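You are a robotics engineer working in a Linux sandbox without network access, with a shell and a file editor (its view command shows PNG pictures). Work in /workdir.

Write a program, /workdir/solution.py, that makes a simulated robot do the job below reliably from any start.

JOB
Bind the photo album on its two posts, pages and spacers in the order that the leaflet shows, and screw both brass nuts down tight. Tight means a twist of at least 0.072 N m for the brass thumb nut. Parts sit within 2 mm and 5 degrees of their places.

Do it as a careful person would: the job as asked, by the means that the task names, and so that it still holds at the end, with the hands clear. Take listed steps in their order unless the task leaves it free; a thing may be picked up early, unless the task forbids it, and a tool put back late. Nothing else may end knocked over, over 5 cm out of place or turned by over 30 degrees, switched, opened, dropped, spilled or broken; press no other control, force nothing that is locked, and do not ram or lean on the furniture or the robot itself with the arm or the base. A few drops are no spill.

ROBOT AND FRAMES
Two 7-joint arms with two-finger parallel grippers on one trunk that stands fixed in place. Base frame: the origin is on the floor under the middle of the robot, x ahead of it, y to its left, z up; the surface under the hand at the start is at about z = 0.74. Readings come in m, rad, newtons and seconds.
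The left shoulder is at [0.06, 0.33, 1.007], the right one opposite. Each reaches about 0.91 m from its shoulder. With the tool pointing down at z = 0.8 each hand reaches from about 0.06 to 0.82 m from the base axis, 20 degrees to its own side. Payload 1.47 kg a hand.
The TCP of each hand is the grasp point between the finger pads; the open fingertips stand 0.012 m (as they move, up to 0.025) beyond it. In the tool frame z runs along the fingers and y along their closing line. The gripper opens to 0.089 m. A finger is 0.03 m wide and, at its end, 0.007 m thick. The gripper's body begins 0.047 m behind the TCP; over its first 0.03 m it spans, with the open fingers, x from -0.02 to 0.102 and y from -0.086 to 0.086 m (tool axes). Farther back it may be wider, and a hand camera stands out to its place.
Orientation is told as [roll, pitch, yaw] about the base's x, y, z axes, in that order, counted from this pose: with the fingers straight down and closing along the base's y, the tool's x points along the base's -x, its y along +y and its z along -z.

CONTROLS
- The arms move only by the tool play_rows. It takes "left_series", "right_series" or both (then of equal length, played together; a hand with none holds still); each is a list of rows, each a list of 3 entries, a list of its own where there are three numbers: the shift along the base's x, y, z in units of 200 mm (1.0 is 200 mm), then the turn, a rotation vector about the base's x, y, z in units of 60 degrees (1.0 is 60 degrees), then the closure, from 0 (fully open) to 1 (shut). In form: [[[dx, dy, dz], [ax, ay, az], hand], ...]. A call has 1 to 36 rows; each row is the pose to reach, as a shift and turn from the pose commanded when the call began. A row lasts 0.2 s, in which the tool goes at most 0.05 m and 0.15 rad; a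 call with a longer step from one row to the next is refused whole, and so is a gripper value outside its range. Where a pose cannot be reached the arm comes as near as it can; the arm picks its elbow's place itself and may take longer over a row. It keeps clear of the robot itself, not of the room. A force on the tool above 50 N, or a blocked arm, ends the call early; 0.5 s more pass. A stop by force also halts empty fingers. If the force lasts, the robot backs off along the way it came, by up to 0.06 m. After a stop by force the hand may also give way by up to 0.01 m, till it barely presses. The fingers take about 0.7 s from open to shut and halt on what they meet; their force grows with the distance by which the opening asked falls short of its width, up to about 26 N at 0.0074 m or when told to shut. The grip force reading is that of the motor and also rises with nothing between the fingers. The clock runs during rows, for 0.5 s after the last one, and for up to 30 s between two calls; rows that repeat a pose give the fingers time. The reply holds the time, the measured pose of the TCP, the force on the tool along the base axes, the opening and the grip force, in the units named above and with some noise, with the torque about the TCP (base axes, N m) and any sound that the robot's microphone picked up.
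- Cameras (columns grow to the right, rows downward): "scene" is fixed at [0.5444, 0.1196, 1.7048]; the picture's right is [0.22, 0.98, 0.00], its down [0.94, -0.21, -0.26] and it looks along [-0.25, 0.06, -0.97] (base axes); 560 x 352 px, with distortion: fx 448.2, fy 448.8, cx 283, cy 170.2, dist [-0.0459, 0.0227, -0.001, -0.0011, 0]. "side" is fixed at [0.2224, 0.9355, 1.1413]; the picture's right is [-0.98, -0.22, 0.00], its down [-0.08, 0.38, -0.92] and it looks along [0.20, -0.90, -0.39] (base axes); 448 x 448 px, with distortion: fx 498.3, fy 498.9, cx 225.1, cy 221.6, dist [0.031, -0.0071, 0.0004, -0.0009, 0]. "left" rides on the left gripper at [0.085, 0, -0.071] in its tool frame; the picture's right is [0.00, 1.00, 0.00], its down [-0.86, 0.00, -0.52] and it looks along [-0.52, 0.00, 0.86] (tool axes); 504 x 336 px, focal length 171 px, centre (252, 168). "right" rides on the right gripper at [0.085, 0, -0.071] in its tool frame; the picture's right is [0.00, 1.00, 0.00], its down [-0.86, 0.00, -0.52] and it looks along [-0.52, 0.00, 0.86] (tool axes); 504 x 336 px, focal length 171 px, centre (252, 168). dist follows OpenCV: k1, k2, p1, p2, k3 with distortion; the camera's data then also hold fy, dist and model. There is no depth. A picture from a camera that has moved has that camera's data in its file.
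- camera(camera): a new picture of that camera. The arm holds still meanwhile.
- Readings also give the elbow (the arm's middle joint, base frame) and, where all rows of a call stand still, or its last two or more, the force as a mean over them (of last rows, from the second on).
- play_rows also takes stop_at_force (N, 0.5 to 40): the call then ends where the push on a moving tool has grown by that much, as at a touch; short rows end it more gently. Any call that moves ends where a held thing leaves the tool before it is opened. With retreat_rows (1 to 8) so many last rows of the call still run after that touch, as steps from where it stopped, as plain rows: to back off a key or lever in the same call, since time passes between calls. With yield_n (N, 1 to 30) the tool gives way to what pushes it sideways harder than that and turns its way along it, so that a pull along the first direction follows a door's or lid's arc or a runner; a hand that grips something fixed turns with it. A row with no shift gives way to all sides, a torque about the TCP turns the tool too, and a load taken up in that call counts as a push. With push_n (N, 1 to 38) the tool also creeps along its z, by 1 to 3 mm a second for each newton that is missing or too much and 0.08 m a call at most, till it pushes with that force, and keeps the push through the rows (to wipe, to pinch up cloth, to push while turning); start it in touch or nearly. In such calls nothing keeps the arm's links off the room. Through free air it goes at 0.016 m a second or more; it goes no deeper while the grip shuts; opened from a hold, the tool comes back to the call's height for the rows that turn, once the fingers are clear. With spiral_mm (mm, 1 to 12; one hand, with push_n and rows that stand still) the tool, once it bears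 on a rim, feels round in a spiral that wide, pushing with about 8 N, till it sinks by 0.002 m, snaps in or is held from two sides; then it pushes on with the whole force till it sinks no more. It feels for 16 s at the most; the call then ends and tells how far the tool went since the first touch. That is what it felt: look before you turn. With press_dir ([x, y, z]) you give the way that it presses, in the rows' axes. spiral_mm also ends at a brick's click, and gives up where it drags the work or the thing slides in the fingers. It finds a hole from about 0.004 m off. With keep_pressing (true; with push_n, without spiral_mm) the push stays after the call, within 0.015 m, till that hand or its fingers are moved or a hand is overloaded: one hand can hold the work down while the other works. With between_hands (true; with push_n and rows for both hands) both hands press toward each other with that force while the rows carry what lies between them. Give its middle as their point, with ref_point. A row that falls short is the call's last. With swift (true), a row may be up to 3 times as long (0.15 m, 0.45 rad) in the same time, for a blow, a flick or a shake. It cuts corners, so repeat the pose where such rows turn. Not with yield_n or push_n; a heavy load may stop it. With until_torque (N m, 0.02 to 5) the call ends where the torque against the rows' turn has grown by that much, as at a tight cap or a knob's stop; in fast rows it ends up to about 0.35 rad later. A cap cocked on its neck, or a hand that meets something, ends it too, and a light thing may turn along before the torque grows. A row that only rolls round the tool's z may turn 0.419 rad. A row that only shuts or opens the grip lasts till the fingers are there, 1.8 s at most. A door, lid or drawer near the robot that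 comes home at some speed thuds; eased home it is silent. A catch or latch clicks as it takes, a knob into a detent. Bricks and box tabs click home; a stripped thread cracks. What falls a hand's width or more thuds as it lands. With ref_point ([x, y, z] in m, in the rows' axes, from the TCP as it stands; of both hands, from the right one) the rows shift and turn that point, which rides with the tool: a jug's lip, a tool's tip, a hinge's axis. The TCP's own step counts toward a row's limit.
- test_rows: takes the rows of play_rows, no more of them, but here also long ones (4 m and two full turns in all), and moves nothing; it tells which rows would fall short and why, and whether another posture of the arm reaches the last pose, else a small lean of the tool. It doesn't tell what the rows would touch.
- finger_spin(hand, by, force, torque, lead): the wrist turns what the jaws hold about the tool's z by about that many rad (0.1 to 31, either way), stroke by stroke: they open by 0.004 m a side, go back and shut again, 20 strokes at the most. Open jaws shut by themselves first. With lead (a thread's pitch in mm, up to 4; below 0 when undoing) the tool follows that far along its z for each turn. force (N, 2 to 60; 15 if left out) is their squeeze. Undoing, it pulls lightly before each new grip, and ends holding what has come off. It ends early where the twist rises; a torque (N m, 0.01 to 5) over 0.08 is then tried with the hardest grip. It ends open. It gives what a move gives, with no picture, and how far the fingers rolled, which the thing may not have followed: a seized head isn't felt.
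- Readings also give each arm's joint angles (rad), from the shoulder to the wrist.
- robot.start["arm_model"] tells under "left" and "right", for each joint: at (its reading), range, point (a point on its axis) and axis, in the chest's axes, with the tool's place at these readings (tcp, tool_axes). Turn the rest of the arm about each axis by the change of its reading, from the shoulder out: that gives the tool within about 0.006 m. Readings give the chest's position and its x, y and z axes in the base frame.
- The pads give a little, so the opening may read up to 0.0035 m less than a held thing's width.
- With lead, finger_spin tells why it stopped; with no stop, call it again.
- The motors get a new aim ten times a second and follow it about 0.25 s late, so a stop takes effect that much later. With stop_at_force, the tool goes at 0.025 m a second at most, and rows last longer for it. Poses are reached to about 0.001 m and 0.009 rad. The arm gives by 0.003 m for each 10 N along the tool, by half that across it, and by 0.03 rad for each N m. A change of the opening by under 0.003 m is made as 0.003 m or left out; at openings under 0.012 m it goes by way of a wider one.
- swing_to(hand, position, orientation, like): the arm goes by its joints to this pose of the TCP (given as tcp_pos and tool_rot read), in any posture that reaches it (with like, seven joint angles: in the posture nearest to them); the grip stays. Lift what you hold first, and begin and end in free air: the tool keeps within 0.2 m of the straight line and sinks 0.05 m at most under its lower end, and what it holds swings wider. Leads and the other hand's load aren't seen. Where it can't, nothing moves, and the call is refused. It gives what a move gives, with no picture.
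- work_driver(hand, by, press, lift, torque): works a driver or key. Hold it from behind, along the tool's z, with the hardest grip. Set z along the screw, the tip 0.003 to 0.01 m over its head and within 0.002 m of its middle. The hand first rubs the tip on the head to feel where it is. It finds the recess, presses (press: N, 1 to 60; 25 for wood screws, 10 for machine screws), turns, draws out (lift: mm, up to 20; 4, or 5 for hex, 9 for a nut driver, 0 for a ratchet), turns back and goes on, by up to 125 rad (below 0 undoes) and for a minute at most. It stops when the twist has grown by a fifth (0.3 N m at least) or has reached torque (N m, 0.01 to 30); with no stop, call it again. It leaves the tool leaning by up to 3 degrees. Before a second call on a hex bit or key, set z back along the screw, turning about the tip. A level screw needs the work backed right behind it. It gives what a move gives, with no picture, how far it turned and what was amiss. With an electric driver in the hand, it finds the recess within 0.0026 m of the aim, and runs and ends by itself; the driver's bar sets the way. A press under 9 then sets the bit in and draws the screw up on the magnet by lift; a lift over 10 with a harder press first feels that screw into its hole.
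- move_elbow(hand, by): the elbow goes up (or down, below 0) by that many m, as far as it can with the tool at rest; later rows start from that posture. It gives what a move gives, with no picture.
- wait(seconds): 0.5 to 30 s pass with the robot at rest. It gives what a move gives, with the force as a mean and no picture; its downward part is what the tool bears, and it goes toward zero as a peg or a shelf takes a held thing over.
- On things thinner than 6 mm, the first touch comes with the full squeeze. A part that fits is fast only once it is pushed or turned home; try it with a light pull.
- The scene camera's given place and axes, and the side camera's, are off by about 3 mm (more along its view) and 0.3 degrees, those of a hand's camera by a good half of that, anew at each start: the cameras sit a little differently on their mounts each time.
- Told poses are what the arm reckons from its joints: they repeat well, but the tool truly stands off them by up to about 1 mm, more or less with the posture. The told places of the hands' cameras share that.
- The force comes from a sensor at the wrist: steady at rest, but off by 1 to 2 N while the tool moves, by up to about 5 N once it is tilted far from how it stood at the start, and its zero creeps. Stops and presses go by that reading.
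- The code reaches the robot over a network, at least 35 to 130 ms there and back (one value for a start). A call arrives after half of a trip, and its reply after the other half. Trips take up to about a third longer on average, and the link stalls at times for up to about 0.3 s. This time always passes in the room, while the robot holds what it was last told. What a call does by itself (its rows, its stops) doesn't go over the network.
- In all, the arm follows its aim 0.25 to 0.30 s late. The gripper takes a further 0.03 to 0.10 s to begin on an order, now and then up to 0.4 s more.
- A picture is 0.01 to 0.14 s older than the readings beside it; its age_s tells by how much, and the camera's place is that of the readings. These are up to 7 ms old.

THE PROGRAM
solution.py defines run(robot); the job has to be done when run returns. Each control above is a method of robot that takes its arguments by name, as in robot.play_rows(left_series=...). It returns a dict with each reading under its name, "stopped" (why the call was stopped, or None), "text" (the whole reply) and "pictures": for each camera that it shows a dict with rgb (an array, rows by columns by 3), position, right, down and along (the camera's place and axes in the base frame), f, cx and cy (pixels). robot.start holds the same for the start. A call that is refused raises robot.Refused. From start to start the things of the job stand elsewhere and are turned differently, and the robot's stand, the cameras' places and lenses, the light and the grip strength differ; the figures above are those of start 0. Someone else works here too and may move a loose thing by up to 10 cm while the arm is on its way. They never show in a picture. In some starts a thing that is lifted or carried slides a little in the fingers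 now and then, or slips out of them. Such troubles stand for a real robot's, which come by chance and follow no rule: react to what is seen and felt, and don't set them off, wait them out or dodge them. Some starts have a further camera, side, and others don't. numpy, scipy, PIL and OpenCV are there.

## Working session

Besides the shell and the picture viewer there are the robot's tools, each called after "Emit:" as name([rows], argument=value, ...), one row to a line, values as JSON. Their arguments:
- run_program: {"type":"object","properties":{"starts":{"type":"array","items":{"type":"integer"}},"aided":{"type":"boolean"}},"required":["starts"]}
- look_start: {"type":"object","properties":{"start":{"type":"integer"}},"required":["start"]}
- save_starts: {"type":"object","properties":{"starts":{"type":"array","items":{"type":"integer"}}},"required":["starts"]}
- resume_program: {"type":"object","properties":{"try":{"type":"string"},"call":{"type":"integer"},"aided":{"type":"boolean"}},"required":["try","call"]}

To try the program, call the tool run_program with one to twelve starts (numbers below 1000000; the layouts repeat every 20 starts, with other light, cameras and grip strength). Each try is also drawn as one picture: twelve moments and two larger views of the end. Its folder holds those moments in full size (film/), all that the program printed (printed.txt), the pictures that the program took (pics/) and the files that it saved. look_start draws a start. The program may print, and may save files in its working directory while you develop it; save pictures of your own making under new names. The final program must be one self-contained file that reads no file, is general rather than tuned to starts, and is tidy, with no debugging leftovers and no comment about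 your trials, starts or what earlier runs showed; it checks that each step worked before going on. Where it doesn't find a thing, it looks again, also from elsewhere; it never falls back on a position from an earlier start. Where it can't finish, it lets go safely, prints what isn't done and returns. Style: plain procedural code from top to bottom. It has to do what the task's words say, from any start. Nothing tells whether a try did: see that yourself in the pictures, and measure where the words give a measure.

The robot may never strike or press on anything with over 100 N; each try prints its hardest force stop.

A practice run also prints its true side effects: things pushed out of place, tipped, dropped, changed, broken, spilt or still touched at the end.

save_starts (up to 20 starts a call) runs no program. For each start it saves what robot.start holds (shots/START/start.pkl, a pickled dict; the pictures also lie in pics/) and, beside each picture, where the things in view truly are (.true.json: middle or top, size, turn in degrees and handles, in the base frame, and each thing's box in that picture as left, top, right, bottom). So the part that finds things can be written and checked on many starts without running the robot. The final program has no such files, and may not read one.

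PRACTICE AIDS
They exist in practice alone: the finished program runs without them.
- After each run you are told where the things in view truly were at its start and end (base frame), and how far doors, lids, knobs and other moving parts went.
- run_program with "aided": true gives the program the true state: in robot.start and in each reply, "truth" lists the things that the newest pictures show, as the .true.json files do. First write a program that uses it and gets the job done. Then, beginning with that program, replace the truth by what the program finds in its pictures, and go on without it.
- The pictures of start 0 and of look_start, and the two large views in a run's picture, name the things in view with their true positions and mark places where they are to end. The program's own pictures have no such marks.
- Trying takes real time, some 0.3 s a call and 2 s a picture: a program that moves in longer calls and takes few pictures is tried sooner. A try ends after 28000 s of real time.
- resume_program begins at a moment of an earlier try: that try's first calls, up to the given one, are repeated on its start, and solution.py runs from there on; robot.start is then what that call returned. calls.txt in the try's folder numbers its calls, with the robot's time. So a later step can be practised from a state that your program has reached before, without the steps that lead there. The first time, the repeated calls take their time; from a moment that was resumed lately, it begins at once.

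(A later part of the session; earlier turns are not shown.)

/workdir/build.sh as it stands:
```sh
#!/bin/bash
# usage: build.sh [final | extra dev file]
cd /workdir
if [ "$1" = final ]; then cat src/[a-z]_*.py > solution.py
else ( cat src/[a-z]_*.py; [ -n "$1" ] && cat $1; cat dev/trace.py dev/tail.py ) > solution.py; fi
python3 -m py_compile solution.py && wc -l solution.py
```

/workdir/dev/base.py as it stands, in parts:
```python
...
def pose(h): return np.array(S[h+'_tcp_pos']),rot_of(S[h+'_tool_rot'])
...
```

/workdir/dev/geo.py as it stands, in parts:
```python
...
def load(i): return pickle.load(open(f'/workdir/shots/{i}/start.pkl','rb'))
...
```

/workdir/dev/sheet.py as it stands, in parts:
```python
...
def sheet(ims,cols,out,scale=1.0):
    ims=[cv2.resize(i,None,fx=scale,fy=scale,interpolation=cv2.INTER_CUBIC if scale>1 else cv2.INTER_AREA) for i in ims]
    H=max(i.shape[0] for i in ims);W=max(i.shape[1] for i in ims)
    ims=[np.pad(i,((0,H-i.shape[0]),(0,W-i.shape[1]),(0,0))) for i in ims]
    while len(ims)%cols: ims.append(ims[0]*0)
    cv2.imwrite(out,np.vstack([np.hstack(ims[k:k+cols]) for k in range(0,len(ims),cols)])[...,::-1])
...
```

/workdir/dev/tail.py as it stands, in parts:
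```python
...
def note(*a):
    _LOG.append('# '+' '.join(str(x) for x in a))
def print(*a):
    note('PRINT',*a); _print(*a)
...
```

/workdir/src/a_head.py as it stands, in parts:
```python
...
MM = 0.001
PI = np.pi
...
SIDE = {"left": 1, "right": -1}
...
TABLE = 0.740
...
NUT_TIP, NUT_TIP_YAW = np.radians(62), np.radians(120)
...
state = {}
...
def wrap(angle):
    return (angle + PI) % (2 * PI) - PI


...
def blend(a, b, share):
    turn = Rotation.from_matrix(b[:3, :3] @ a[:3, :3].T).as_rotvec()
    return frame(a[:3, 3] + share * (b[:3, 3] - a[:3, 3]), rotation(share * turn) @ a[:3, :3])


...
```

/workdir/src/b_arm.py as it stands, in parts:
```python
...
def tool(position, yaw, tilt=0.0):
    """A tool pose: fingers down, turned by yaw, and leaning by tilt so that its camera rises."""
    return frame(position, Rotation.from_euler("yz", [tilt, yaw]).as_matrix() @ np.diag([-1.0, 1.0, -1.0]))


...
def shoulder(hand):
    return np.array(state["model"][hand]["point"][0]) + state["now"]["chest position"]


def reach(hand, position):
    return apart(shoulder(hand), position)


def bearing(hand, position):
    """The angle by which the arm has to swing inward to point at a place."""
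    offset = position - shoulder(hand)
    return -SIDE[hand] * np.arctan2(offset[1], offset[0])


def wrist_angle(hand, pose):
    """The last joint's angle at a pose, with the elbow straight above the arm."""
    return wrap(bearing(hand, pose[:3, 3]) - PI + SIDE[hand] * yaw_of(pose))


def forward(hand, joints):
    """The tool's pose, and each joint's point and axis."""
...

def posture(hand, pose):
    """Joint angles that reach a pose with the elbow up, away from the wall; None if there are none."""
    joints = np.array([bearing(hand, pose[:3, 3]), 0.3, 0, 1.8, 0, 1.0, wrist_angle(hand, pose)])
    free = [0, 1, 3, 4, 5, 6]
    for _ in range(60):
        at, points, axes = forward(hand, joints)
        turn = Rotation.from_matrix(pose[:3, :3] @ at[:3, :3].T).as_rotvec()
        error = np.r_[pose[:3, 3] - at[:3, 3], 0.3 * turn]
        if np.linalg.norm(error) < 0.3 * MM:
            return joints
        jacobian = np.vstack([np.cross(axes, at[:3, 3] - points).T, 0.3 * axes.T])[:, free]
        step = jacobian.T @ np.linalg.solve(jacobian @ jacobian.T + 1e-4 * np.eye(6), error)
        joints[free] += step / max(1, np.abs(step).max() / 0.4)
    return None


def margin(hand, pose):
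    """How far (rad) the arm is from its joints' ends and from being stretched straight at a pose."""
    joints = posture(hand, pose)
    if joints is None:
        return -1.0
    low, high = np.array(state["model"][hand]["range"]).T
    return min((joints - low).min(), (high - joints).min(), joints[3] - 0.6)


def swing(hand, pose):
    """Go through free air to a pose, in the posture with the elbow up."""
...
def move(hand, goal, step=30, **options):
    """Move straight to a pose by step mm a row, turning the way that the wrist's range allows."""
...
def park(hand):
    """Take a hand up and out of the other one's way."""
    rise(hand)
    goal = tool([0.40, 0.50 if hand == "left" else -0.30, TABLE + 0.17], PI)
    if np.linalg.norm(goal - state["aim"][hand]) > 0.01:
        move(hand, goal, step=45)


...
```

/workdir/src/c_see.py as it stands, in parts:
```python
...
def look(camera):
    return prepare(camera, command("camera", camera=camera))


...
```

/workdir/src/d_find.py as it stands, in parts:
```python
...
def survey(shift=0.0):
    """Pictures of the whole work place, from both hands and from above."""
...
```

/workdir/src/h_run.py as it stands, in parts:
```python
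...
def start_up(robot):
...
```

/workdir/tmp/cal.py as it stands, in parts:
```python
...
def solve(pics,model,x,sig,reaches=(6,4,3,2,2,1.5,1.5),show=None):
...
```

```bash
cd /workdir && cat dev/tail.py dev/trace.py dev/off.py dev/ehead.py dev/sheet.py dev/kin.py; ls runs | tail -12; ls runs/023_start12; cat runs/023_start12/log.txt | cut -c1-260
```

```text
# ======== development recorder ========
import pickle, traceback, time
np.set_printoptions(precision=2, suppress=True, linewidth=200)
_NAME={'blue':'lake page','red':'poppies page','orange':'sunset page','green':'daisies page','spacer':'spacer strip','cover':'album cover','back':'album back'}
_PICS=[]; _LOG=[]; _print=print
def note(*a):
    _LOG.append('# '+' '.join(str(x) for x in a))
def print(*a):
    note('PRINT',*a); _print(*a)
def _brief(r,h):
    return f"p{(np.array(r[h+'_tcp_pos'])*1e3).round(1).tolist()} r{r[h+'_tool_rot']} F{r[h+'_ft_force']} T{r[h+'_wrist_torque']} w{r[h+'_width']*1e3:.1f} g{r[h+'_grasp_force']} j3={r[h+'_joint angles'][2]:.2f} j7={r[h+'_joint angles'][6]:.2f}"
class _Proxy:
    def __init__(s,robot): s._r=robot; s.start=robot.start; s.Refused=robot.Refused; s.n=0
    def __getattr__(s,name):
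        def call(**k):
            import sys
            f=sys._getframe(1); chain=[]
            while f and len(chain)<6:
                if f.f_code.co_name not in ('command','play','run','<listcomp>','<genexpr>','wrapped'): chain.append(f.f_code.co_name)
                if f.f_code.co_name=='run': break
                f=f.f_back
            tag='<'.join(chain)
            s.n+=1
            try: r=getattr(s._r,name)(**k)
            except Exception as e:
                _LOG.append(f'{s.n} {name} {tag} REFUSED {e}'); raise
            r0=r; r={**state['now'],**r}
            if name=='camera' and not _PICS: _LOG.append(str(list(r0))+r0['text'][:600])
            h=k.get('hand') or ('left' if 'left_series' in k else 'right' if 'right_series' in k else None)
            opts={a:b for a,b in k.items() if not a.endswith('_series') and a not in ('hand','like','position','orientation')}
            line=f"{s.n} t{r['clock']:.1f} {name} {tag} {opts or ''}"
            if h: line+=f" {h[0].upper()} "+_brief(r,h)
            if name=='play_rows' and not r['stopped']:
                g=state['aim'][h][:3,3]+np.array(k[h+'_series'][-1][0])*0.2; line+=f" E{((np.array(r[h+'_tcp_pos'])-g)*1e3).round(1).tolist()}"
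            if name=='camera':
                line+=f" PIC{len(_PICS)}"
                _PICS.append(dict(tag=f"{s.n} {tag}",cam=k['camera'],pic=r['pictures'][k['camera']],state={a:b for a,b in r.items() if a!='pictures'},
                    mount=dict(state.get('mount',{})),balance=dict(state.get('balance',{})),album=state.get('album'),stack=list(state.get('stack',[]))))
            if r['stopped']: line+=' STOP:'+r['stopped'][:160]
            _LOG.append(line)
            if name!='camera':
                for l in r['text'].split('\n'):
                    if l.strip() and not l.startswith(('left_','right_','chest','clock','stops so','left joints','right joints')) and not (r['stopped'] and r['stopped'][:30] in l): _LOG.append('      > '+l[:400])
            return r0
        return call
def true_poses(part):
    tr=state['now'].get('truth') or []
    out=[]
    for t in tr:
        if t['name']==_NAME.get(part,'brass thumb nut'):
            off={'page':52,'spacer':0,'cover':47,'back':47}.get(kind_of(part),0)
            T=flat(t['centre'],np.radians(t['yaw']+90)); out.append((flat(place_of(T,(off,0,0)),yaw_of(T)),t))
    return out
def _show(p): return f"{(p[:3,3]*1e3).round(1).tolist()} yaw {np.degrees(yaw_of(p)):.1f} lean {np.degrees(lean_of(p)):.1f}"
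def _fmt(x):
    if isinstance(x,np.ndarray) and x.shape==(4,4): return _show(x)
    if isinstance(x,(tuple,list)): return '('+', '.join(_fmt(y) for y in x)+')'
    if isinstance(x,dict): return 'pic' if 'rgb' in x else '{'+', '.join(f'{a}: {_fmt(b)}' for a,b in x.items())+'}'
    if isinstance(x,(float,np.floating)): return f'{x:.4g}'
    if isinstance(x,np.ndarray): return str(x.round(4).tolist()) if x.size<10 else 'array'
    return str(x)[:40]
def _trace(name):
    fn=globals().get(name)
    if not fn: return
    def wrapped(*a,**k):
        try: r=fn(*a,**k)
        except Failed as e:
            note(name,[x for x in a if isinstance(x,str)],'FAILED',e); raise
        parts=[x for x in a if isinstance(x,str) and x in _NAME] or (['nut'] if 'nut' in name else ['back'] if 'album' in name else [])
        p=r[0] if isinstance(r,tuple) and len(r) else r
        extra=''
        if parts and isinstance(p,np.ndarray) and p.shape==(4,4) and true_poses(parts[0]):
            T,t=min(true_poses(parts[0]),key=lambda q: apart(q[0][:3,3],p[:3,3]))
            extra=f" | true {_show(T)} tilt {t['tilt']}"
        note(name,[x for x in a if isinstance(x,str)],'->',_fmt(r)+extra)
        return r
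    globals()[name]=wrapped
for _n in TRACE: _trace(_n)
_run=run
def run(robot):
    t0=time.process_time()
    try: _run(_Proxy(robot))
    except Exception:
        _LOG.append(traceback.format_exc()); _print(traceback.format_exc()[-1200:])
    _print('clock %.0f cpu %.0f pics %d'%(state['now']['clock'],time.process_time()-t0,len(_PICS)))
    open('log.txt','w').write('\n'.join(_LOG)+'\n')
    pickle.dump(_PICS,open('pics.pkl','wb'))
TRACE=['locate','is_seated','thread_on','centre_on','fit_album','calibrate','grasp','fit_held','find_part','fit_nut','find_board','examine_nut','pick_nut','loose_nuts','hole_depth','binding_place','put_on_post','measure_album','find_album','spin']
"""offline harness: exec src, load recorded pictures"""
import sys,glob,pickle,time,os
sys.path.insert(0,'/workdir/dev')
for f in sorted(glob.glob('/workdir/src/[a-z]_*.py')): exec(compile(open(f).read(),f,'exec'))
from sheet import sheet
np.set_printoptions(precision=2,suppress=True,linewidth=200)
NAME={'blue':'lake page','red':'poppies page','orange':'sunset page','green':'daisies page','spacer':'spacer strip','cover':'album cover','back':'album back'}
_c={}
def rec(run):
    if run not in _c:
        if len(_c)>3: _c.clear()
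        _c[run]=pickle.load(open(f'/workdir/runs/{run}/pics.pkl','rb'))
    return _c[run]
def get(run,k):
    P=rec(run)[k]
    state.update(now=P['state'],mount=P['mount'],balance=dict(P['balance']),album=P.get('album'),stack=P.get('stack'))
    return prepare(P['cam'],{'pictures':{P['cam']:P['pic']}})
def tposes(part):
    out=[]
    for t in state['now'].get('truth') or []:
        if t['name']==NAME.get(part,'brass thumb nut'):
            off={'page':52,'spacer':0,'cover':47,'back':47}.get(kind_of(part),0)
            T=flat(t['centre'],np.radians(t['yaw']+90)); out.append((flat(place_of(T,(off,0,0)),yaw_of(T)),t))
    return out
def crop(pic,box,s=5,marks=(),gain=1.0):
    x0,y0,x1,y1=[int(v) for v in box]
    im=cv2.copyMakeBorder(pic['rgb'],200,200,200,200,cv2.BORDER_CONSTANT)[y0+200:y1+200,x0+200:x1+200]
    im=np.uint8(np.clip(255*(im/255.)**(1/gain),0,255))
    im=cv2.resize(im,None,fx=s,fy=s,interpolation=cv2.INTER_CUBIC)
    for pts,col in marks:
        for p in project(pic,pts).reshape(-1,2):
            cv2.circle(im,(int(((p[0]-x0+0.5)*s-0.5)*16),int(((p[1]-y0+0.5)*s-0.5)*16)),14,col,-1,cv2.LINE_AA,4)
    return im
def around(pic,point,w,h):
    c=project(pic,point); return (c[0]-w/2,c[1]-h/2,c[0]-w/2+w,c[1]-h/2+h)
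def show(p): return f"{(p[:3,3]*1e3).round(1).tolist()} yaw {np.degrees(yaw_of(p)):.1f} roll {np.degrees(p[2,1]):.1f} pitch {np.degrees(-p[2,0]):.1f}"
def eye_of(pic,pose): return place_of(np.linalg.inv(pose),pic['position']/MM)/MM

def start_up(robot):
    start=robot.start
    state.update(robot=robot, now=start, model=start["arm_model"], mount={}, balance={}, stack=[], lost={}, taken=[], nuts=[], capped=[], gap={h:FULL_GAP for h in HANDS})
    state["aim"]={h:measured(h) for h in HANDS}
    for h in HANDS: calibrate(h, prepare(h,start))

def resume_up(robot):
    start=robot.start
    state.update(robot=robot, now=dict(start), mount={}, balance={}, stack=list(ORDER), lost={}, taken=[], nuts=[], capped=[], gap={h:FULL_GAP for h in HANDS})
    state['model']=start.get('arm_model')
    state["aim"]={h:measured(h) for h in HANDS}

import sys,pickle,cv2,numpy as np
def sheet(ims,cols,out,scale=1.0):
    ims=[cv2.resize(i,None,fx=scale,fy=scale,interpolation=cv2.INTER_CUBIC if scale>1 else cv2.INTER_AREA) for i in ims]
    H=max(i.shape[0] for i in ims);W=max(i.shape[1] for i in ims)
    ims=[np.pad(i,((0,H-i.shape[0]),(0,W-i.shape[1]),(0,0))) for i in ims]
    while len(ims)%cols: ims.append(ims[0]*0)
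    cv2.imwrite(out,np.vstack([np.hstack(ims[k:k+cols]) for k in range(0,len(ims),cols)])[...,::-1])
if __name__=='__main__':
    P=pickle.load(open(sys.argv[1]+'/pics.pkl','rb'))
    idx=eval(sys.argv[2]); 
    ims=[]
    for i in idx:
        im=P[i]['pic']['rgb'].copy(); cv2.putText(im,f"{i} {P[i]['tag']}",(3,330),0,0.4,(255,255,0),1); ims.append(im)
    sheet(ims,int(sys.argv[3]),'/workdir/tmp/a.png',float(sys.argv[4]))
def forward(model, q):
    """Tool place, tool axes, and the point and axis of every joint, in the base frame."""
    R, t = np.eye(3), np.array(S["chest position"], float)
    points, axes = [], []
    for p, a, angle in zip(np.array(model["point"]), np.array(model["axis"]), np.asarray(q) - model["at"]):
        a = a / np.linalg.norm(a)
        points.append(R @ p + t)
        axes.append(R @ a)
        turn = cv2.Rodrigues(a * angle)[0]
        R, t = R @ turn, t + R @ (p - turn @ p)
    return R @ model["tcp"] + t, R @ np.array(model["tool_axes"]).T, np.array(points), np.array(axes)


def inverse(model, p, R, q, free=(0, 1, 3, 4, 5, 6)):
    q = np.array(q, float); free=list(free)
    for _ in range(40):
        tcp, axes_now, points, axes = forward(model, q)
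        err = np.r_[p - tcp, 0.3 * cv2.Rodrigues(R @ axes_now.T)[0].ravel()]
        if np.linalg.norm(err) < 2e-4:
            return q
        J = np.vstack([np.cross(axes, tcp - points).T, 0.3 * axes.T])[:, free]
        step = J.T @ np.linalg.solve(J @ J.T + 1e-4 * np.eye(6), err)
        q[free] += step * min(1, 0.4 / np.abs(step).max())
    return None
020_start14
020_start16
020_start17
020_start18
020_start19
021_start4
022_start0
022_start4
023_start12
023_start2
023_start4
023_start9
calls.txt
film
film.png
log.txt
pics
pics.pkl
printed.txt
solution.py
# calibrate ['left'] -> True
# calibrate ['right'] -> True
1 t3.5 swing_to swing<survey<find_boards<set_out  L p[439.6, 320.4, 979.2] r[0.002, 0.298, -3.14] F[-0.1, 0.1, 0.1] T[-0.01, -0.01, 0.0] w88.7 g0.1 j3=0.00 j7=0.04
2 t4.7 play_rows set_gap<survey<find_boards<set_out  L p[440.0, 320.3, 979.4] r[0.0, 0.298, 3.141] F[-0.1, 0.0, 0.1] T[0.0, -0.01, 0.0] w88.7 g0.1 j3=0.00 j7=0.04 E[0.0, 0.3, -0.6]
3 t9.2 swing_to swing<survey<find_boards<set_out  R p[439.9, -120.0, 979.6] r[-0.002, 0.296, 3.136] F[0.4, 0.0, 0.6] T[0.0, 0.1, 0.01] w88.7 g0.0 j3=0.01 j7=0.70
4 t10.4 play_rows set_gap<survey<find_boards<set_out  R p[439.9, -119.9, 979.6] r[-0.002, 0.297, 3.139] F[0.5, 0.0, 0.5] T[0.01, 0.1, 0.01] w88.7 g0.1 j3=0.01 j7=0.70 E[-0.1, 0.1, -0.4]
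['stopped', 'text', 'taken', 'truth', 'pictures']taken
5 t10.4 camera look<survey<find_boards<set_out {'camera': 'left'} PIC0
6 t10.4 camera look<survey<find_boards<set_out {'camera': 'right'} PIC1
7 t10.4 camera look<survey<find_boards<set_out {'camera': 'scene'} PIC2
# find_board [] -> [538.7, 434.0, 748.0] yaw 0.1 lean 0.0
# find_board [] -> [537.5, 11.8, 748.0] yaw 2.8 lean 0.0
# binding_place [] -> [476.7, 213.1, 740.0] yaw -39.9 lean 0.0
8 t14.6 play_rows move<park<make_room<travel<centre_on<find_part  R p[414.0, -233.8, 931.4] r[0.002, 0.103, -3.134] F[0.1, 0.1, 0.4] T[-0.01, 0.02, 0.0] w88.7 g0.0 j3=-0.10 j7=0.34 STOP:stopped in row 5 (right hand): the arm was blocked (forearm on something o
      > the right forearm leant on something, up to 40 N
      > hardest press of base, trunk or arm so far: 35 N
# centre_on ['left', 'back'] FAILED stopped in row 5 (right hand): the arm was blocked (forearm on something outside); the commanded pose is now the measured one
# find_part ['left', 'back'] FAILED stopped in row 5 (right hand): the arm was blocked (forearm on something outside); the commanded pose is now the measured one
# locate ['back'] FAILED stopped in row 5 (right hand): the arm was blocked (forearm on something outside); the commanded pose is now the measured one
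# PRINT Could not lay out the album's back: stopped in row 5 (right hand): the arm was blocked (forearm on something outside); the commanded pose is now the measured one.
# PRINT Not done: lay out the album's back; thread on the blue page; thread on the spacer; thread on the red page; thread on the spacer; thread on the orange page; thread on the spacer; thread on the green page; thread on the cover; screw on the first nut; scr
9 t16.4 play_rows move<park<clear_hands  L p[399.6, 500.7, 908.8] r[0.002, -0.004, -3.142] F[-0.2, 0.0, 0.1] T[0.01, -0.03, 0.02] w88.7 g0.1 j3=-0.33 j7=-0.39 E[-0.4, 0.7, -1.2]
      > hardest press of base, trunk or arm so far: 35 N
10 t17.6 play_rows move<park<clear_hands  R p[400.2, -300.0, 910.2] r[0.0, 0.002, 3.14] F[0.4, 0.1, 0.2] T[-0.01, 0.07, 0.0] w88.7 g0.2 j3=-0.22 j7=0.17 E[0.2, 0.0, 0.2]
      > hardest press of base, trunk or arm so far: 35 N
```

```bash
cd /workdir && ls runs/023_start12/film runs/023_start12/pics shots/12/pics; cat runs/023_start12/printed.txt | head -30; cat runs/023_start12/calls.txt; python3 -c "
import pickle
s=pickle.load(open('shots/12/start.pkl','rb'))
for k in s:
    if k not in('pictures','text','arm_model'): print(k,s[k])
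import numpy as np
m=s['arm_model']['right']
for k in m: print(k,m[k])
"
```

```text
runs/023_start12/film:
00_0s.png
01_0s.png
02_9s.png
03_9s.png
04_9s.png
05_11s.png
06_11s.png
07_16s.png
08_16s.png
09_16s.png
10_18s.png
11_18s.png

runs/023_start12/pics:
000_left.json
000_left.png
000_right.json
000_right.png
000_scene.json
000_scene.png
000_side.json
000_side.png
006_left.json
006_left.png
007_right.json
007_right.png
008_scene.json
008_scene.png

shots/12/pics:
000_left.json
000_left.png
000_left.true.json
000_right.json
000_right.png
000_right.true.json
000_scene.json
000_scene.png
000_scene.true.json
000_side.json
000_side.png
000_side.true.json
Could not lay out the album's back: stopped in row 5 (right hand): the arm was blocked (forearm on something outside); the commanded pose is now the measured one.
Not done: lay out the album's back; thread on the blue page; thread on the spacer; thread on the red page; thread on the spacer; thread on the orange page; thread on the spacer; thread on the green page; thread on the cover; screw on the first nut; screw on the second nut; tighten the first nut; tighten the second nut.
clock 18 cpu 2 pics 3
1 3.5 s swing_to
2 4.7 s play_rows
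3 9.2 s swing_to
4 10.4 s play_rows
5 10.5 s camera
6 10.6 s camera
7 10.6 s camera
8 14.6 s play_rows
9 16.4 s play_rows
10 17.6 s play_rows
stopped None
clock 0.0
left_tcp_pos [0.3891, 0.2498, 1.0632]
left_tool_rot [0.0, -0.002, 0.002]
left_ft_force [0.0, 0.0, 0.0]
left_wrist_torque [0.0, 0.0, 0.0]
left_width 0.0887
left_grasp_force 0.1
left_joint angles [1.422, -0.812, -0.792, 2.18, -0.545, 1.593, -2.342]
left_elbow [0.069, 0.5199, 1.2357]
right_tcp_pos [0.5355, -0.0892, 1.0229]
right_tool_rot [0.0, 0.0, 0.002]
right_ft_force [0.0, 0.0, 0.0]
right_wrist_torque [0.0, 0.0, 0.0]
right_width 0.0887
right_grasp_force 0.1
right_joint angles [0.028, 0.208, 0.494, 1.649, -0.101, 1.309, -2.602]
right_elbow [0.1651, -0.302, 1.2841]
chest position [-0.0, 0.0001, 1.0069]
chest axes [[1.0, 0.0004, 0.0], [-0.0004, 1.0, 0.0], [0.0, 0.0, 1.0]]
at [0.0281, 0.20839, 0.49445, 1.64969, -0.10158, 1.3083, -2.60281]
range [[-3.05433, 3.05433], [-2.02458, 2.05949], [-3.05433, 3.05433], [-0.05236, 3.15905], [-3.05433, 3.05433], [-1.65806, 3.10669], [-3.05433, 3.05433]]
point [[0.06, -0.33, 0.0], [0.06, -0.33, 0.0], [0.1206, -0.3283, 0.2867], [0.1651, -0.3021, 0.2771], [0.4701, -0.1286, 0.2629], [0.4701, -0.1286, 0.2629], [0.5353, -0.0895, 0.166]]
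axis [[0.0, 0.0, 1.0], [-0.0281, 0.9996, 0.0], [0.2069, 0.0058, 0.9784], [-0.4888, 0.8669, 0.0982], [0.8286, 0.4965, -0.2588], [-0.5139, 0.8578, 0.0002], [0.0005, 0.0006, -1.0]]
slides [False, False, False, False, False, False, False]
tcp [0.5354, -0.0894, 0.0162]
tool_axes [[-1.0, -0.0009, -0.0005], [-0.0009, 1.0, 0.0006], [0.0005, 0.0006, -1.0]]
```

```bash
cd /workdir && python3 -c "
import cv2,numpy as np
import sys; sys.path.insert(0,'dev')
from sheet import sheet
f=['runs/023_start12/pics/000_side.png','runs/023_start12/pics/008_scene.png','runs/023_start12/pics/007_right.png','runs/023_start12/film/07_16s.png']
ims=[cv2.imread(x)[...,::-1] for x in f]
print([i.shape for i in ims])
sheet(ims,2,'tmp/a.png',1.2)
"
```

```text
[(448, 448, 3), (352, 560, 3), (336, 504, 3), (400, 640, 3)]
```

View /workdir/tmp/a.png

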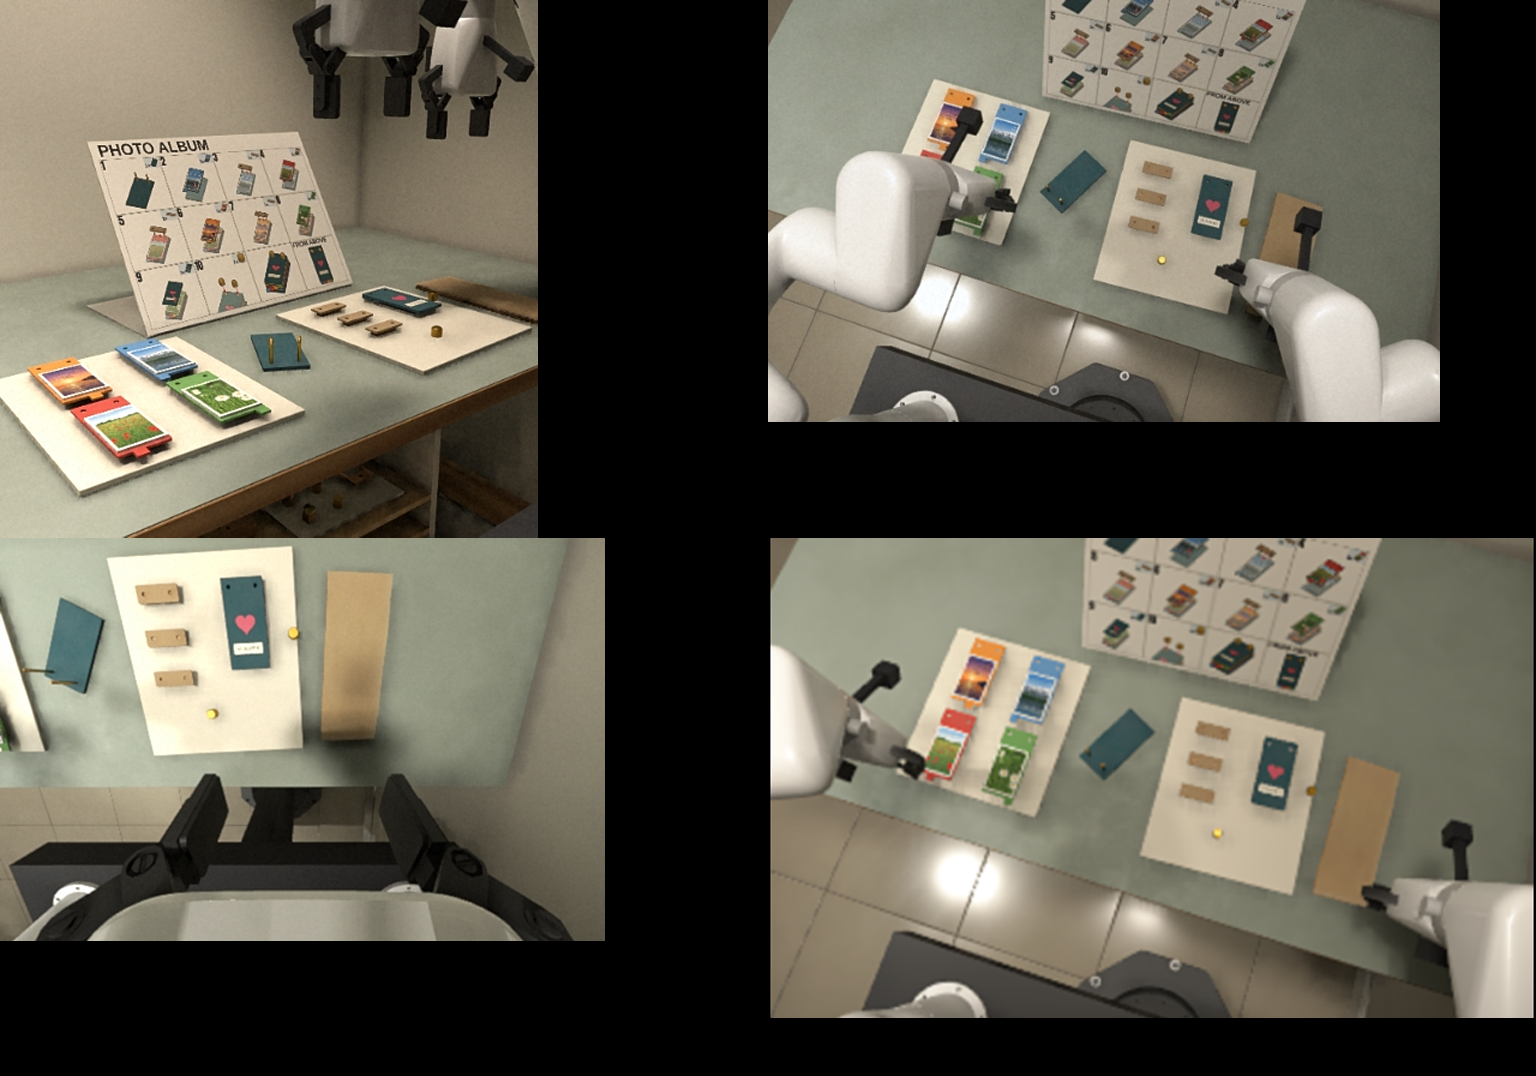

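```bash
cd /workdir && cat > dev/e7.py <<'EOF'

def run(robot):
    start_up(robot)
    def tell(tag):
        n=state['now']; note(tag,'elbow',n['right_elbow'],'J',n['right_joint angles'])
    for mode in ('rows','swing','slow'):
        survey(); tell('survey')
        try:
            if mode=='rows':
                a=state['aim']['right']; g=tool([0.40,-0.30,TABLE+0.17],PI)
                for s in np.arange(1,9)/8:
                    move('right',blend(a,g,s),step=45); tell('row')
            elif mode=='swing':
                swing('right',tool([0.40,-0.30,TABLE+0.17],PI)); tell('swing'); look('scene')
            else:
                park('right'); tell('park')
        except Failed as e:
            tell('failed'); look('scene')
EOF
./build.sh dev/e7.py
```

```text
1476 solution.py
```

Emit:
run_program(starts=[12], aided=true)

```text
start 12: the program ran to its end; ended at 35 s after 32 calls; force stops 0; side effects: none; picture: runs/024_start12/film.png
truly, at the start (base frame, m): album back middle [0.56, 0.223, 0.76], turned 62.0 degrees; lake page middle [0.603, 0.38, 0.759], turned -90.0 degrees; spacer strip middle [0.625, 0.076, 0.757], turned -87.0 degrees; poppies page middle [0.467, 0.49, 0.759], turned -90.0 degrees; spacer strip middle [0.57, 0.073, 0.757], turned -87.0 degrees; sunset page middle [0.603, 0.49, 0.759], turned -90.0 degrees; spacer strip middle [0.515, 0.07, 0.757], turned -87.0 degrees; daisies page middle [0.467, 0.38, 0.759], turned -90.0 degrees; album cover middle [0.586, -0.041, 0.756], turned -87.0 degrees; brass thumb nut middle [0.576, -0.107, 0.754], turned 64.0 degrees; brass thumb nut middle [0.463, 0.021, 0.754], turned 135.0 degrees; album cover board middle [0.538, 0.011, 0.748], turned -87.0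 degrees; cardboard base middle [0.538, -0.196, 0.745], turned 93.0 degrees; album page board middle [0.54, 0.435, 0.748], turned -90.0 degrees; photo album leaflet middle [0.819, 0.135, 0.873], turned -87.0 degrees
truly, at the end (base frame, m): album back middle [0.56, 0.223, 0.76], turned 62.0 degrees; lake page middle [0.603, 0.38, 0.759], turned -90.0 degrees; spacer strip middle [0.625, 0.076, 0.757], turned -87.0 degrees; poppies page middle [0.467, 0.49, 0.759], turned -90.0 degrees; spacer strip middle [0.57, 0.073, 0.757], turned -87.0 degrees; sunset page middle [0.603, 0.49, 0.759], turned -90.0 degrees; spacer strip middle [0.515, 0.07, 0.757], turned -87.0 degrees; daisies page middle [0.467, 0.38, 0.759], turned -90.0 degrees; album cover middle [0.586, -0.041, 0.756], turned -87.0 degrees; brass thumb nut middle [0.576, -0.107, 0.754], turned 64.0 degrees; brass thumb nut middle [0.463, 0.021, 0.754], turned 135.0 degrees; cardboard base middle [0.538, -0.196, 0.745], turned 93.0 degrees; album page board middle [0.54, 0.435, 0.748], turned -90.0 degrees; album cover board middle [0.538, 0.011, 0.748], turned -87.0 degrees; photo album leaflet middle [0.819, 0.135, 0.873], turned -87.0 degrees
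clock 34 cpu 0 pics 12
```

```bash
cd /workdir && grep -E "^# |>|STOP" runs/024_start12/log.txt | cut -c1-220; python3 dev/sheet.py runs/024_start12 "[5,6]" 2 1.4
```

```text
# calibrate ['left'] -> True
# calibrate ['right'] -> True
# survey elbow [0.0281, -0.3499, 1.3021] J [0.562, -0.304, 0.007, 2.396, -0.218, 0.805, 0.7]
# row elbow [0.022, -0.355, 1.3009] J [0.552, -0.33, -0.033, 2.435, -0.19, 0.817, 0.632]
# row elbow [0.0168, -0.36, 1.3] J [0.539, -0.353, -0.072, 2.468, -0.168, 0.831, 0.569]
# row elbow [0.0122, -0.364, 1.2992] J [0.522, -0.374, -0.108, 2.499, -0.157, 0.848, 0.515]
# row elbow [0.0088, -0.3668, 1.2981] J [0.504, -0.387, -0.148, 2.522, -0.15, 0.866, 0.454]
      > the right forearm leant on something, up to 30 N
# row elbow [0.0082, -0.369, 1.2971] J [0.487, -0.393, -0.188, 2.545, -0.138, 0.883, 0.387]
13 t17.6 play_rows move  R p[411.6, -245.2, 927.3] r[0.002, 0.08, -3.136] F[0.1, -0.2, 0.1] T[0.03, 0.01, 0.0] w88.7 g0.1 j3=-0.12 j7=0.30 STOP:stopped in row 2 (right hand): the arm was blocked (forearm on something out
      > the right forearm leant on something, up to 56 N
      > hardest press of base, trunk or arm so far: 53 N
# failed elbow [0.006, -0.357, 1.2978] J [0.368, -0.379, -0.117, 2.552, -0.082, 0.89, 0.302]
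      > hardest press of base, trunk or arm so far: 53 N
      > hardest press of base, trunk or arm so far: 53 N
      > hardest press of base, trunk or arm so far: 53 N
      > hardest press of base, trunk or arm so far: 53 N
# survey elbow [0.0289, -0.3501, 1.3019] J [0.574, -0.3, -0.005, 2.393, -0.22, 0.808, 0.702]
      > hardest press of base, trunk or arm so far: 53 N
# swing elbow [0.005, -0.3349, 1.3001] J [0.093, -0.363, -0.007, 2.576, 0.002, 0.929, 0.082]
      > hardest press of base, trunk or arm so far: 53 N
      > hardest press of base, trunk or arm so far: 53 N
      > hardest press of base, trunk or arm so far: 53 N
      > hardest press of base, trunk or arm so far: 53 N
# survey elbow [0.0289, -0.3502, 1.302] J [0.569, -0.3, -0.002, 2.395, -0.225, 0.805, 0.707]
31 t34.5 play_rows move<park  R p[416.0, -225.4, 935.7] r[0.0, 0.119, -3.136] F[0.0, -0.1, 0.0] T[0.0, 0.01, 0.0] w88.7 g0.1 j3=-0.10 j7=0.36 STOP:stopped in row 5 (right hand): the arm was blocked (forearm on something 
      > the right forearm leant on something, up to 32 N
      > hardest press of base, trunk or arm so far: 53 N
# failed elbow [0.006, -0.3592, 1.298] J [0.403, -0.382, -0.096, 2.541, -0.094, 0.869, 0.365]
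```

```bash
cd /workdir && for r in 023_start2 023_start4 022_start0; do echo == $r; grep -E -A3 "finger_spin" runs/$r/log.txt | grep -vE "^--|play_rows|hardest" | cut -c1-330 | sed -E 's/finger_spin spin<//; s/<add_nut//; s/\{.hand.: .right., //' | tail -n 36; done
```

```text
== 023_start2
371 t760.2 run_down {'by': 18, 'force': 15, 'lead': 0.8, 'torque': 0.1} R p[445.4, 120.6, 801.1] r[0.004, -0.004, 0.78] F[0.4, 0.7, 0.2] T[-0.09, 0.07, 0.0] w23.9 g0.0 j3=-0.33 j7=3.06
      > fingers rolled: 17.628
      > strokes: 7
# spin [] -> (17.63, False)
372 t827.7 run_down {'by': 18, 'force': 15, 'lead': 0.8, 'torque': 0.1} R p[445.1, 118.5, 798.2] r[-0.014, -0.002, 1.625] F[0.3, 0.8, 0.1] T[-0.11, 0.06, 0.0] w23.5 g0.1 j3=-0.17 j7=2.30
      > fingers rolled: 17.994
      > strokes: 7
# spin [] -> (17.99, False)
373 t851.4 run_down {'by': 4.378, 'force': 15, 'lead': 0.8, 'torque': 0.1} R p[444.3, 117.8, 797.0] r[-0.004, 0.012, 2.908] F[0.4, 0.7, 0.0] T[-0.1, 0.07, 0.0] w22.9 g0.1 j3=0.05 j7=1.13 STOP:the twist at the wrist rose to the torque asked for
      > fingers rolled: 2.478
      > strokes: 3
# spin [] -> (2.478, True)
396 t904.6 tighten {'by': 2.5, 'force': 15, 'lead': 0.8, 'torque': 0.125} R p[459.5, 149.4, 799.0] r[0.005, -0.007, 2.496] F[0.4, 0.5, 0.1] T[-0.07, 0.07, 0.0] w23.9 g0.1 j3=-0.04 j7=1.50 STOP:the twist at the wrist rose to the torque asked for
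      > fingers rolled: 2.269
      > strokes: 4
# spin [] -> (2.269, True)
411 t950.7 tighten {'by': 2.5, 'force': 15, 'lead': 0.8, 'torque': 0.115} R p[461.2, 145.9, 798.5] r[0.003, -0.001, 2.295] F[0.4, 0.7, 0.0] T[-0.09, 0.08, 0.0] w23.1 g0.1 j3=-0.09 j7=1.67 STOP:the twist at the wrist rose to the torque asked for
      > fingers rolled: 1.902
      > strokes: 4
# spin [] -> (1.902, True)
441 t1007.5 tighten {'by': 2.5, 'force': 15, 'lead': 0.8, 'torque': 0.105} R p[461.0, 155.2, 799.2] r[0.002, -0.004, 2.437] F[0.3, 0.6, 0.1] T[-0.09, 0.05, 0.0] w23.1 g0.0 j3=-0.11 j7=1.53 STOP:the twist at the wrist rose to the torque asked for
      > fingers rolled: 0.297
      > strokes: 2
# spin [] -> (0.297, True)
456 t1059.6 tighten {'by': 2.5, 'force': 15, 'lead': 0.8, 'torque': 0.125} R p[447.2, 120.0, 799.3] r[0.004, 0.009, 2.674] F[0.7, 0.6, 0.4] T[-0.08, 0.11, 0.0] w23.9 g0.1 j3=-0.09 j7=1.30 STOP:the twist at the wrist rose to the torque asked for
      > fingers rolled: 1.955
      > strokes: 5
# spin [] -> (1.955, True)
471 t1104.5 tighten {'by': 2.5, 'force': 15, 'lead': 0.8, 'torque': 0.115} R p[447.6, 120.3, 799.3] r[0.004, 0.002, 2.62] F[0.3, 0.7, 0.2] T[-0.1, 0.05, 0.0] w23.9 g0.0 j3=-0.08 j7=1.35 STOP:the twist at the wrist rose to the torque asked for
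      > fingers rolled: 2.059
      > strokes: 4
# spin [] -> (2.059, True)
486 t1138.8 tighten {'by': 2.5, 'force': 15, 'lead': 0.8, 'torque': 0.105} R p[447.2, 121.2, 799.0] r[0.002, 0.0, 2.601] F[0.3, 0.7, 0.3] T[-0.11, 0.06, 0.0] w23.1 g0.0 j3=-0.08 j7=1.36 STOP:the twist at the wrist rose to the torque asked for
      > fingers rolled: 0.017
      > strokes: 2
# spin [] -> (0.017, True)
== 023_start4
326 t527.2 run_down {'by': 18, 'force': 15, 'lead': 0.8, 'torque': 0.1} R p[508.7, 157.0, 801.7] r[0.007, -0.012, 1.022] F[-0.2, 0.3, 0.5] T[-0.04, -0.02, 0.0] w24.0 g0.0 j3=-0.30 j7=2.80
      > fingers rolled: 17.453
      > strokes: 7
# spin [] -> (17.45, False)
327 t594.2 run_down {'by': 18, 'force': 15, 'lead': 0.8, 'torque': 0.1} R p[507.9, 156.3, 799.1] r[-0.007, -0.024, 1.862] F[-0.4, 0.2, 1.0] T[-0.01, -0.05, -0.01] w24.0 g0.1 j3=-0.15 j7=2.02
      > fingers rolled: 17.994
      > strokes: 7
# spin [] -> (17.99, False)
328 t617.8 run_down {'by': 4.552999999999997, 'force': 15, 'lead': 0.8, 'torque': 0.1} R p[507.9, 155.6, 798.6] r[-0.024, -0.007, 3.023] F[-0.2, 0.3, 1.0] T[-0.03, -0.03, -0.01] w23.5 g0.1 j3=0.07 j7=0.96 STOP:the twist at the wrist rose to the torque asked for
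      > fingers rolled: 2.496
      > strokes: 3
# spin [] -> (2.496, True)
378 t751.6 run_down {'by': 18, 'force': 15, 'lead': 0.8, 'torque': 0.1} R p[490.1, 120.1, 801.8] r[-0.012, -0.005, -2.702] F[-0.4, 0.4, 1.3] T[-0.05, -0.05, 0.0] w24.0 g0.0 j3=0.19 j7=0.44
      > fingers rolled: 17.994
      > strokes: 8
# spin [] -> (17.99, False)
379 t810.8 run_down {'by': 18, 'force': 15, 'lead': 0.8, 'torque': 0.1} R p[489.3, 117.6, 799.9] r[0.002, -0.014, 1.272] F[-0.1, -0.2, 1.1] T[0.04, 0.0, 0.0] w24.0 g0.1 j3=-0.26 j7=2.54
      > fingers rolled: 17.994
      > strokes: 7
# spin [] -> (17.99, False)
380 t842.0 run_down {'by': 4.0120000000000005, 'force': 15, 'lead': 0.8, 'torque': 0.1} R p[488.4, 117.6, 799.7] r[-0.012, -0.007, 2.714] F[-0.1, 0.1, 0.8] T[0.0, -0.01, 0.0] w23.5 g0.1 j3=0.02 j7=1.23 STOP:the twist at the wrist rose to the torque asked for
      > fingers rolled: 2.217
      > strokes: 4
# spin [] -> (2.217, True)
403 t879.9 tighten {'by': 2.5, 'force': 15, 'lead': 0.8, 'torque': 0.125} R p[505.6, 150.5, 798.6] r[-0.002, -0.002, 2.365] F[-0.1, 0.1, 0.8] T[0.01, -0.01, 0.0] w24.0 g0.1 j3=-0.05 j7=1.57 STOP:the twist at the wrist rose to the torque asked for
      > fingers rolled: 0.297
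      > strokes: 2
# spin [] -> (0.297, True)
418 t912.5 tighten {'by': 2.5, 'force': 15, 'lead': 0.8, 'torque': 0.125} R p[490.3, 117.9, 799.0] r[0.0, 0.002, 2.494] F[-0.3, 0.2, 0.8] T[-0.01, -0.04, 0.0] w22.9 g0.1 j3=-0.07 j7=1.42 STOP:the twist at the wrist rose to the torque asked for
      > fingers rolled: 0.017
      > strokes: 2
# spin [] -> (0.017, True)
== 022_start0
262 t418.5 screw_down {'by': 31, 'force': 15, 'lead': np.float64(0.8), 'torque': 0.11} R p[361.6, 206.3, 801.3] r[0.01, 0.0, 1.031] F[-0.3, -0.2, -0.3] T[0.05, -0.05, 0.01] w24.0 g0.0 j3=-0.26 j7=3.03
      > fingers rolled: 20.595
      > strokes: 8
# spin 20.595 False 20.595
263 t474.4 screw_down {'by': 14, 'force': 15, 'lead': np.float64(0.8), 'torque': 0.11} R p[361.4, 205.1, 799.8] r[-0.005, -0.017, 2.74] F[-0.1, -0.5, -0.4] T[0.09, -0.01, 0.01] w23.5 g0.2 j3=0.06 j7=1.47
      > fingers rolled: 13.998
      > strokes: 6
# spin 13.998 False 34.592999999999996
264 t490.2 screw_down {'by': 3, 'force': 15, 'lead': np.float64(0.8), 'torque': 0.11} R p[361.7, 204.6, 799.8] r[0.012, -0.016, 1.825] F[-0.1, -0.5, -0.4] T[0.09, 0.0, 0.01] w23.1 g0.0 j3=-0.11 j7=2.30
      > fingers rolled: 3.002
      > strokes: 3
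# spin 3.002 False 37.595
265 t503.4 screw_down {'by': 3, 'force': 15, 'lead': np.float64(0.8), 'torque': 0.11} R p[362.4, 204.9, 799.5] r[0.012, 0.0, 1.096] F[0.0, -0.3, -0.3] T[0.05, 0.01, 0.0] w23.5 g0.1 j3=-0.26 j7=2.96 STOP:the twist at the wrist rose to the torque asked for
      > fingers rolled: 0.489
      > strokes: 2
# spin 0.489 True 38.083999999999996
317 t659.3 screw_down {'by': 31, 'force': 15, 'lead': np.float64(0.8), 'torque': 0.11} R p[344.3, 167.7, 801.1] r[0.01, 0.007, 0.97] F[-0.2, -0.3, 0.1] T[0.07, -0.02, 0.0] w23.5 g0.1 j3=-0.32 j7=3.06
      > fingers rolled: 20.595
      > strokes: 8
# spin 20.595 False 20.595
318 t716.0 screw_down {'by': 14, 'force': 15, 'lead': np.float64(0.8), 'torque': 0.11} R p[344.7, 166.6, 800.2] r[0.004, -0.017, 2.669] F[0.1, -0.6, 0.0] T[0.1, 0.03, 0.0] w23.5 g0.0 j3=0.04 j7=1.52
      > fingers rolled: 13.998
      > strokes: 6
# spin 13.998 False 34.592999999999996
319 t731.3 screw_down {'by': 3, 'force': 15, 'lead': np.float64(0.8), 'torque': 0.11} R p[345.2, 166.8, 800.1] r[0.012, -0.009, 1.758] F[0.0, -0.5, -0.1] T[0.08, 0.01, 0.0] w23.1 g0.0 j3=-0.18 j7=2.33
      > fingers rolled: 3.002
      > strokes: 3
# spin 3.002 False 37.595
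320 t743.2 screw_down {'by': 3, 'force': 15, 'lead': np.float64(0.8), 'torque': 0.11} R p[344.9, 166.6, 799.9] r[0.012, -0.002, 1.309] F[0.0, -0.5, -0.1] T[0.09, 0.02, 0.0] w24.0 g0.1 j3=-0.26 j7=2.74 STOP:the twist at the wrist rose to the torque asked for
      > fingers rolled: 0.192
      > strokes: 2
# spin 0.192 True 37.787
```

```bash
cd /workdir && python3 - <<'EOF'
import re
p='src/b_arm.py'; s=open(p).read()
old=s[s.index('def posture(hand, pose):'):s.index('def margin(hand, pose):')]
new='''def solve_joints(hand, pose, twist):
    """Joint angles that reach a pose with the upper arm at a given twist; None if there are none."""
    joints = np.array([bearing(hand, pose[:3, 3]) - twist, 0.3, twist, 1.8, 0, 1.0, wrist_angle(hand, pose)])
    free = [0, 1, 3, 4, 5, 6]
    for _ in range(60):
        at, points, axes = forward(hand, joints)
        turn = Rotation.from_matrix(pose[:3, :3] @ at[:3, :3].T).as_rotvec()
        error = np.r_[pose[:3, 3] - at[:3, 3], 0.3 * turn]
        if np.linalg.norm(error) < 0.3 * MM:
            return np.r_[joints[:6], wrap(joints[6])]
        jacobian = np.vstack([np.cross(axes, at[:3, 3] - points).T, 0.3 * axes.T])[:, free]
        step = jacobian.T @ np.linalg.solve(jacobian @ jacobian.T + 1e-4 * np.eye(6), error)
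        joints[free] += step / max(1, np.abs(step).max() / 0.4)
    return None


def posture(hand, pose):
    """Joint angles for a pose with the elbow up and no farther out than the shoulder, as a wall may stand beside it."""
    for twist in np.arange(0, 1.3, 0.2):
        joints = solve_joints(hand, pose, twist)
        if joints is None or SIDE[hand] * (forward(hand, joints)[1][3] - shoulder(hand))[1] < 2 * MM:
            break
    return joints


'''
s=s.replace(old,new)
open(p,'w').write(s)
EOF
cat > tmp/t1.py <<'EOF'
import sys; sys.path.insert(0,'dev')
from off import *
s=pickle.load(open('shots/12/start.pkl','rb'))
state.update(now=s,model=s['arm_model'])
for hand,pos,yaw,tilt in [('right',(0.44,-0.12,0.98),PI,0.3),('right',(0.40,-0.30,0.91),PI,0),('right',(0.3,-0.05,0.8),PI,0),('right',(0.25,-0.2,0.8),PI,0),('right',(0.22,-0.25,0.8),PI,0),('right',(0.45,0.2,0.8),2.6,0),('right',(0.3,-0.18,0.78),NUT_TIP_YAW,NUT_TIP),('right',(0.45,0.0,0.78),NUT_TIP_YAW,NUT_TIP),('left',(0.3,0.2,0.8),0,0),('left',(0.4,0.5,0.91),PI,0),('left',(0.44,0.32,0.98),PI,0.3)]:
    P=tool(pos,yaw,tilt); j=posture(hand,P)
    print(hand,pos,'reach %.2f'%reach(hand,np.array(pos)),j,None if j is None else forward(hand,j)[1][3].round(3).tolist(),'margin %.2f'%margin(hand,P))
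EOF
python3 tmp/t1.py
```

```text
right (0.44, -0.12, 0.98) reach 0.43 [ 0.14 -0.33  0.4   2.4  -0.04  0.79  0.56] [0.008, -0.317, 1.3] margin 0.76
right (0.4, -0.3, 0.91) reach 0.34 [-0.12 -0.37  0.2   2.58  0.09  0.93  0.01] [0.003, -0.313, 1.299] margin 0.58
right (0.3, -0.05, 0.8) reach 0.37 [ 0.86 -0.01  0.    2.61  0.    0.54  0.86] [0.092, -0.292, 1.3] margin 0.55
right (0.25, -0.2, 0.8) reach 0.23 [ 0.16 -0.59  0.6   3.05  0.53  0.67  0.25] [-0.071, -0.322, 1.274] margin 0.11
right (0.22, -0.25, 0.8) reach 0.18 [ 0.02 -1.03  0.8   3.19  0.82  1.   -0.03] [-0.174, -0.297, 1.188] margin -0.03
right (0.45, 0.2, 0.8) reach 0.66 [0.94 0.83 0.   1.31 0.   1.   1.48] [0.209, -0.127, 1.166] margin 0.71
right (0.3, -0.18, 0.78) reach 0.28 [ 1.16  0.35  0.    2.49 -0.84  1.28  2.89] [0.12, -0.193, 1.264] margin 0.17
right (0.45, 0.0, 0.78) reach 0.51 [ 1.07  0.85  0.    1.57 -0.86  1.52  2.55] [0.183, -0.106, 1.16] margin 0.51
left (0.3, 0.2, 0.8) reach 0.27 [ 0.16 -0.35  0.4   2.93  0.26  0.55 -2.82] [0.002, 0.319, 1.299] margin 0.23
left (0.4, 0.5, 0.91) reach 0.38 [-0.46 -0.23  0.    2.45  0.    0.92 -0.46] [0.047, 0.323, 1.304] margin 0.71
left (0.44, 0.32, 0.98) reach 0.38 [-0.18 -0.55  0.2   2.59  0.14  0.79 -0.08] [-0.044, 0.3, 1.284] margin 0.57
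```

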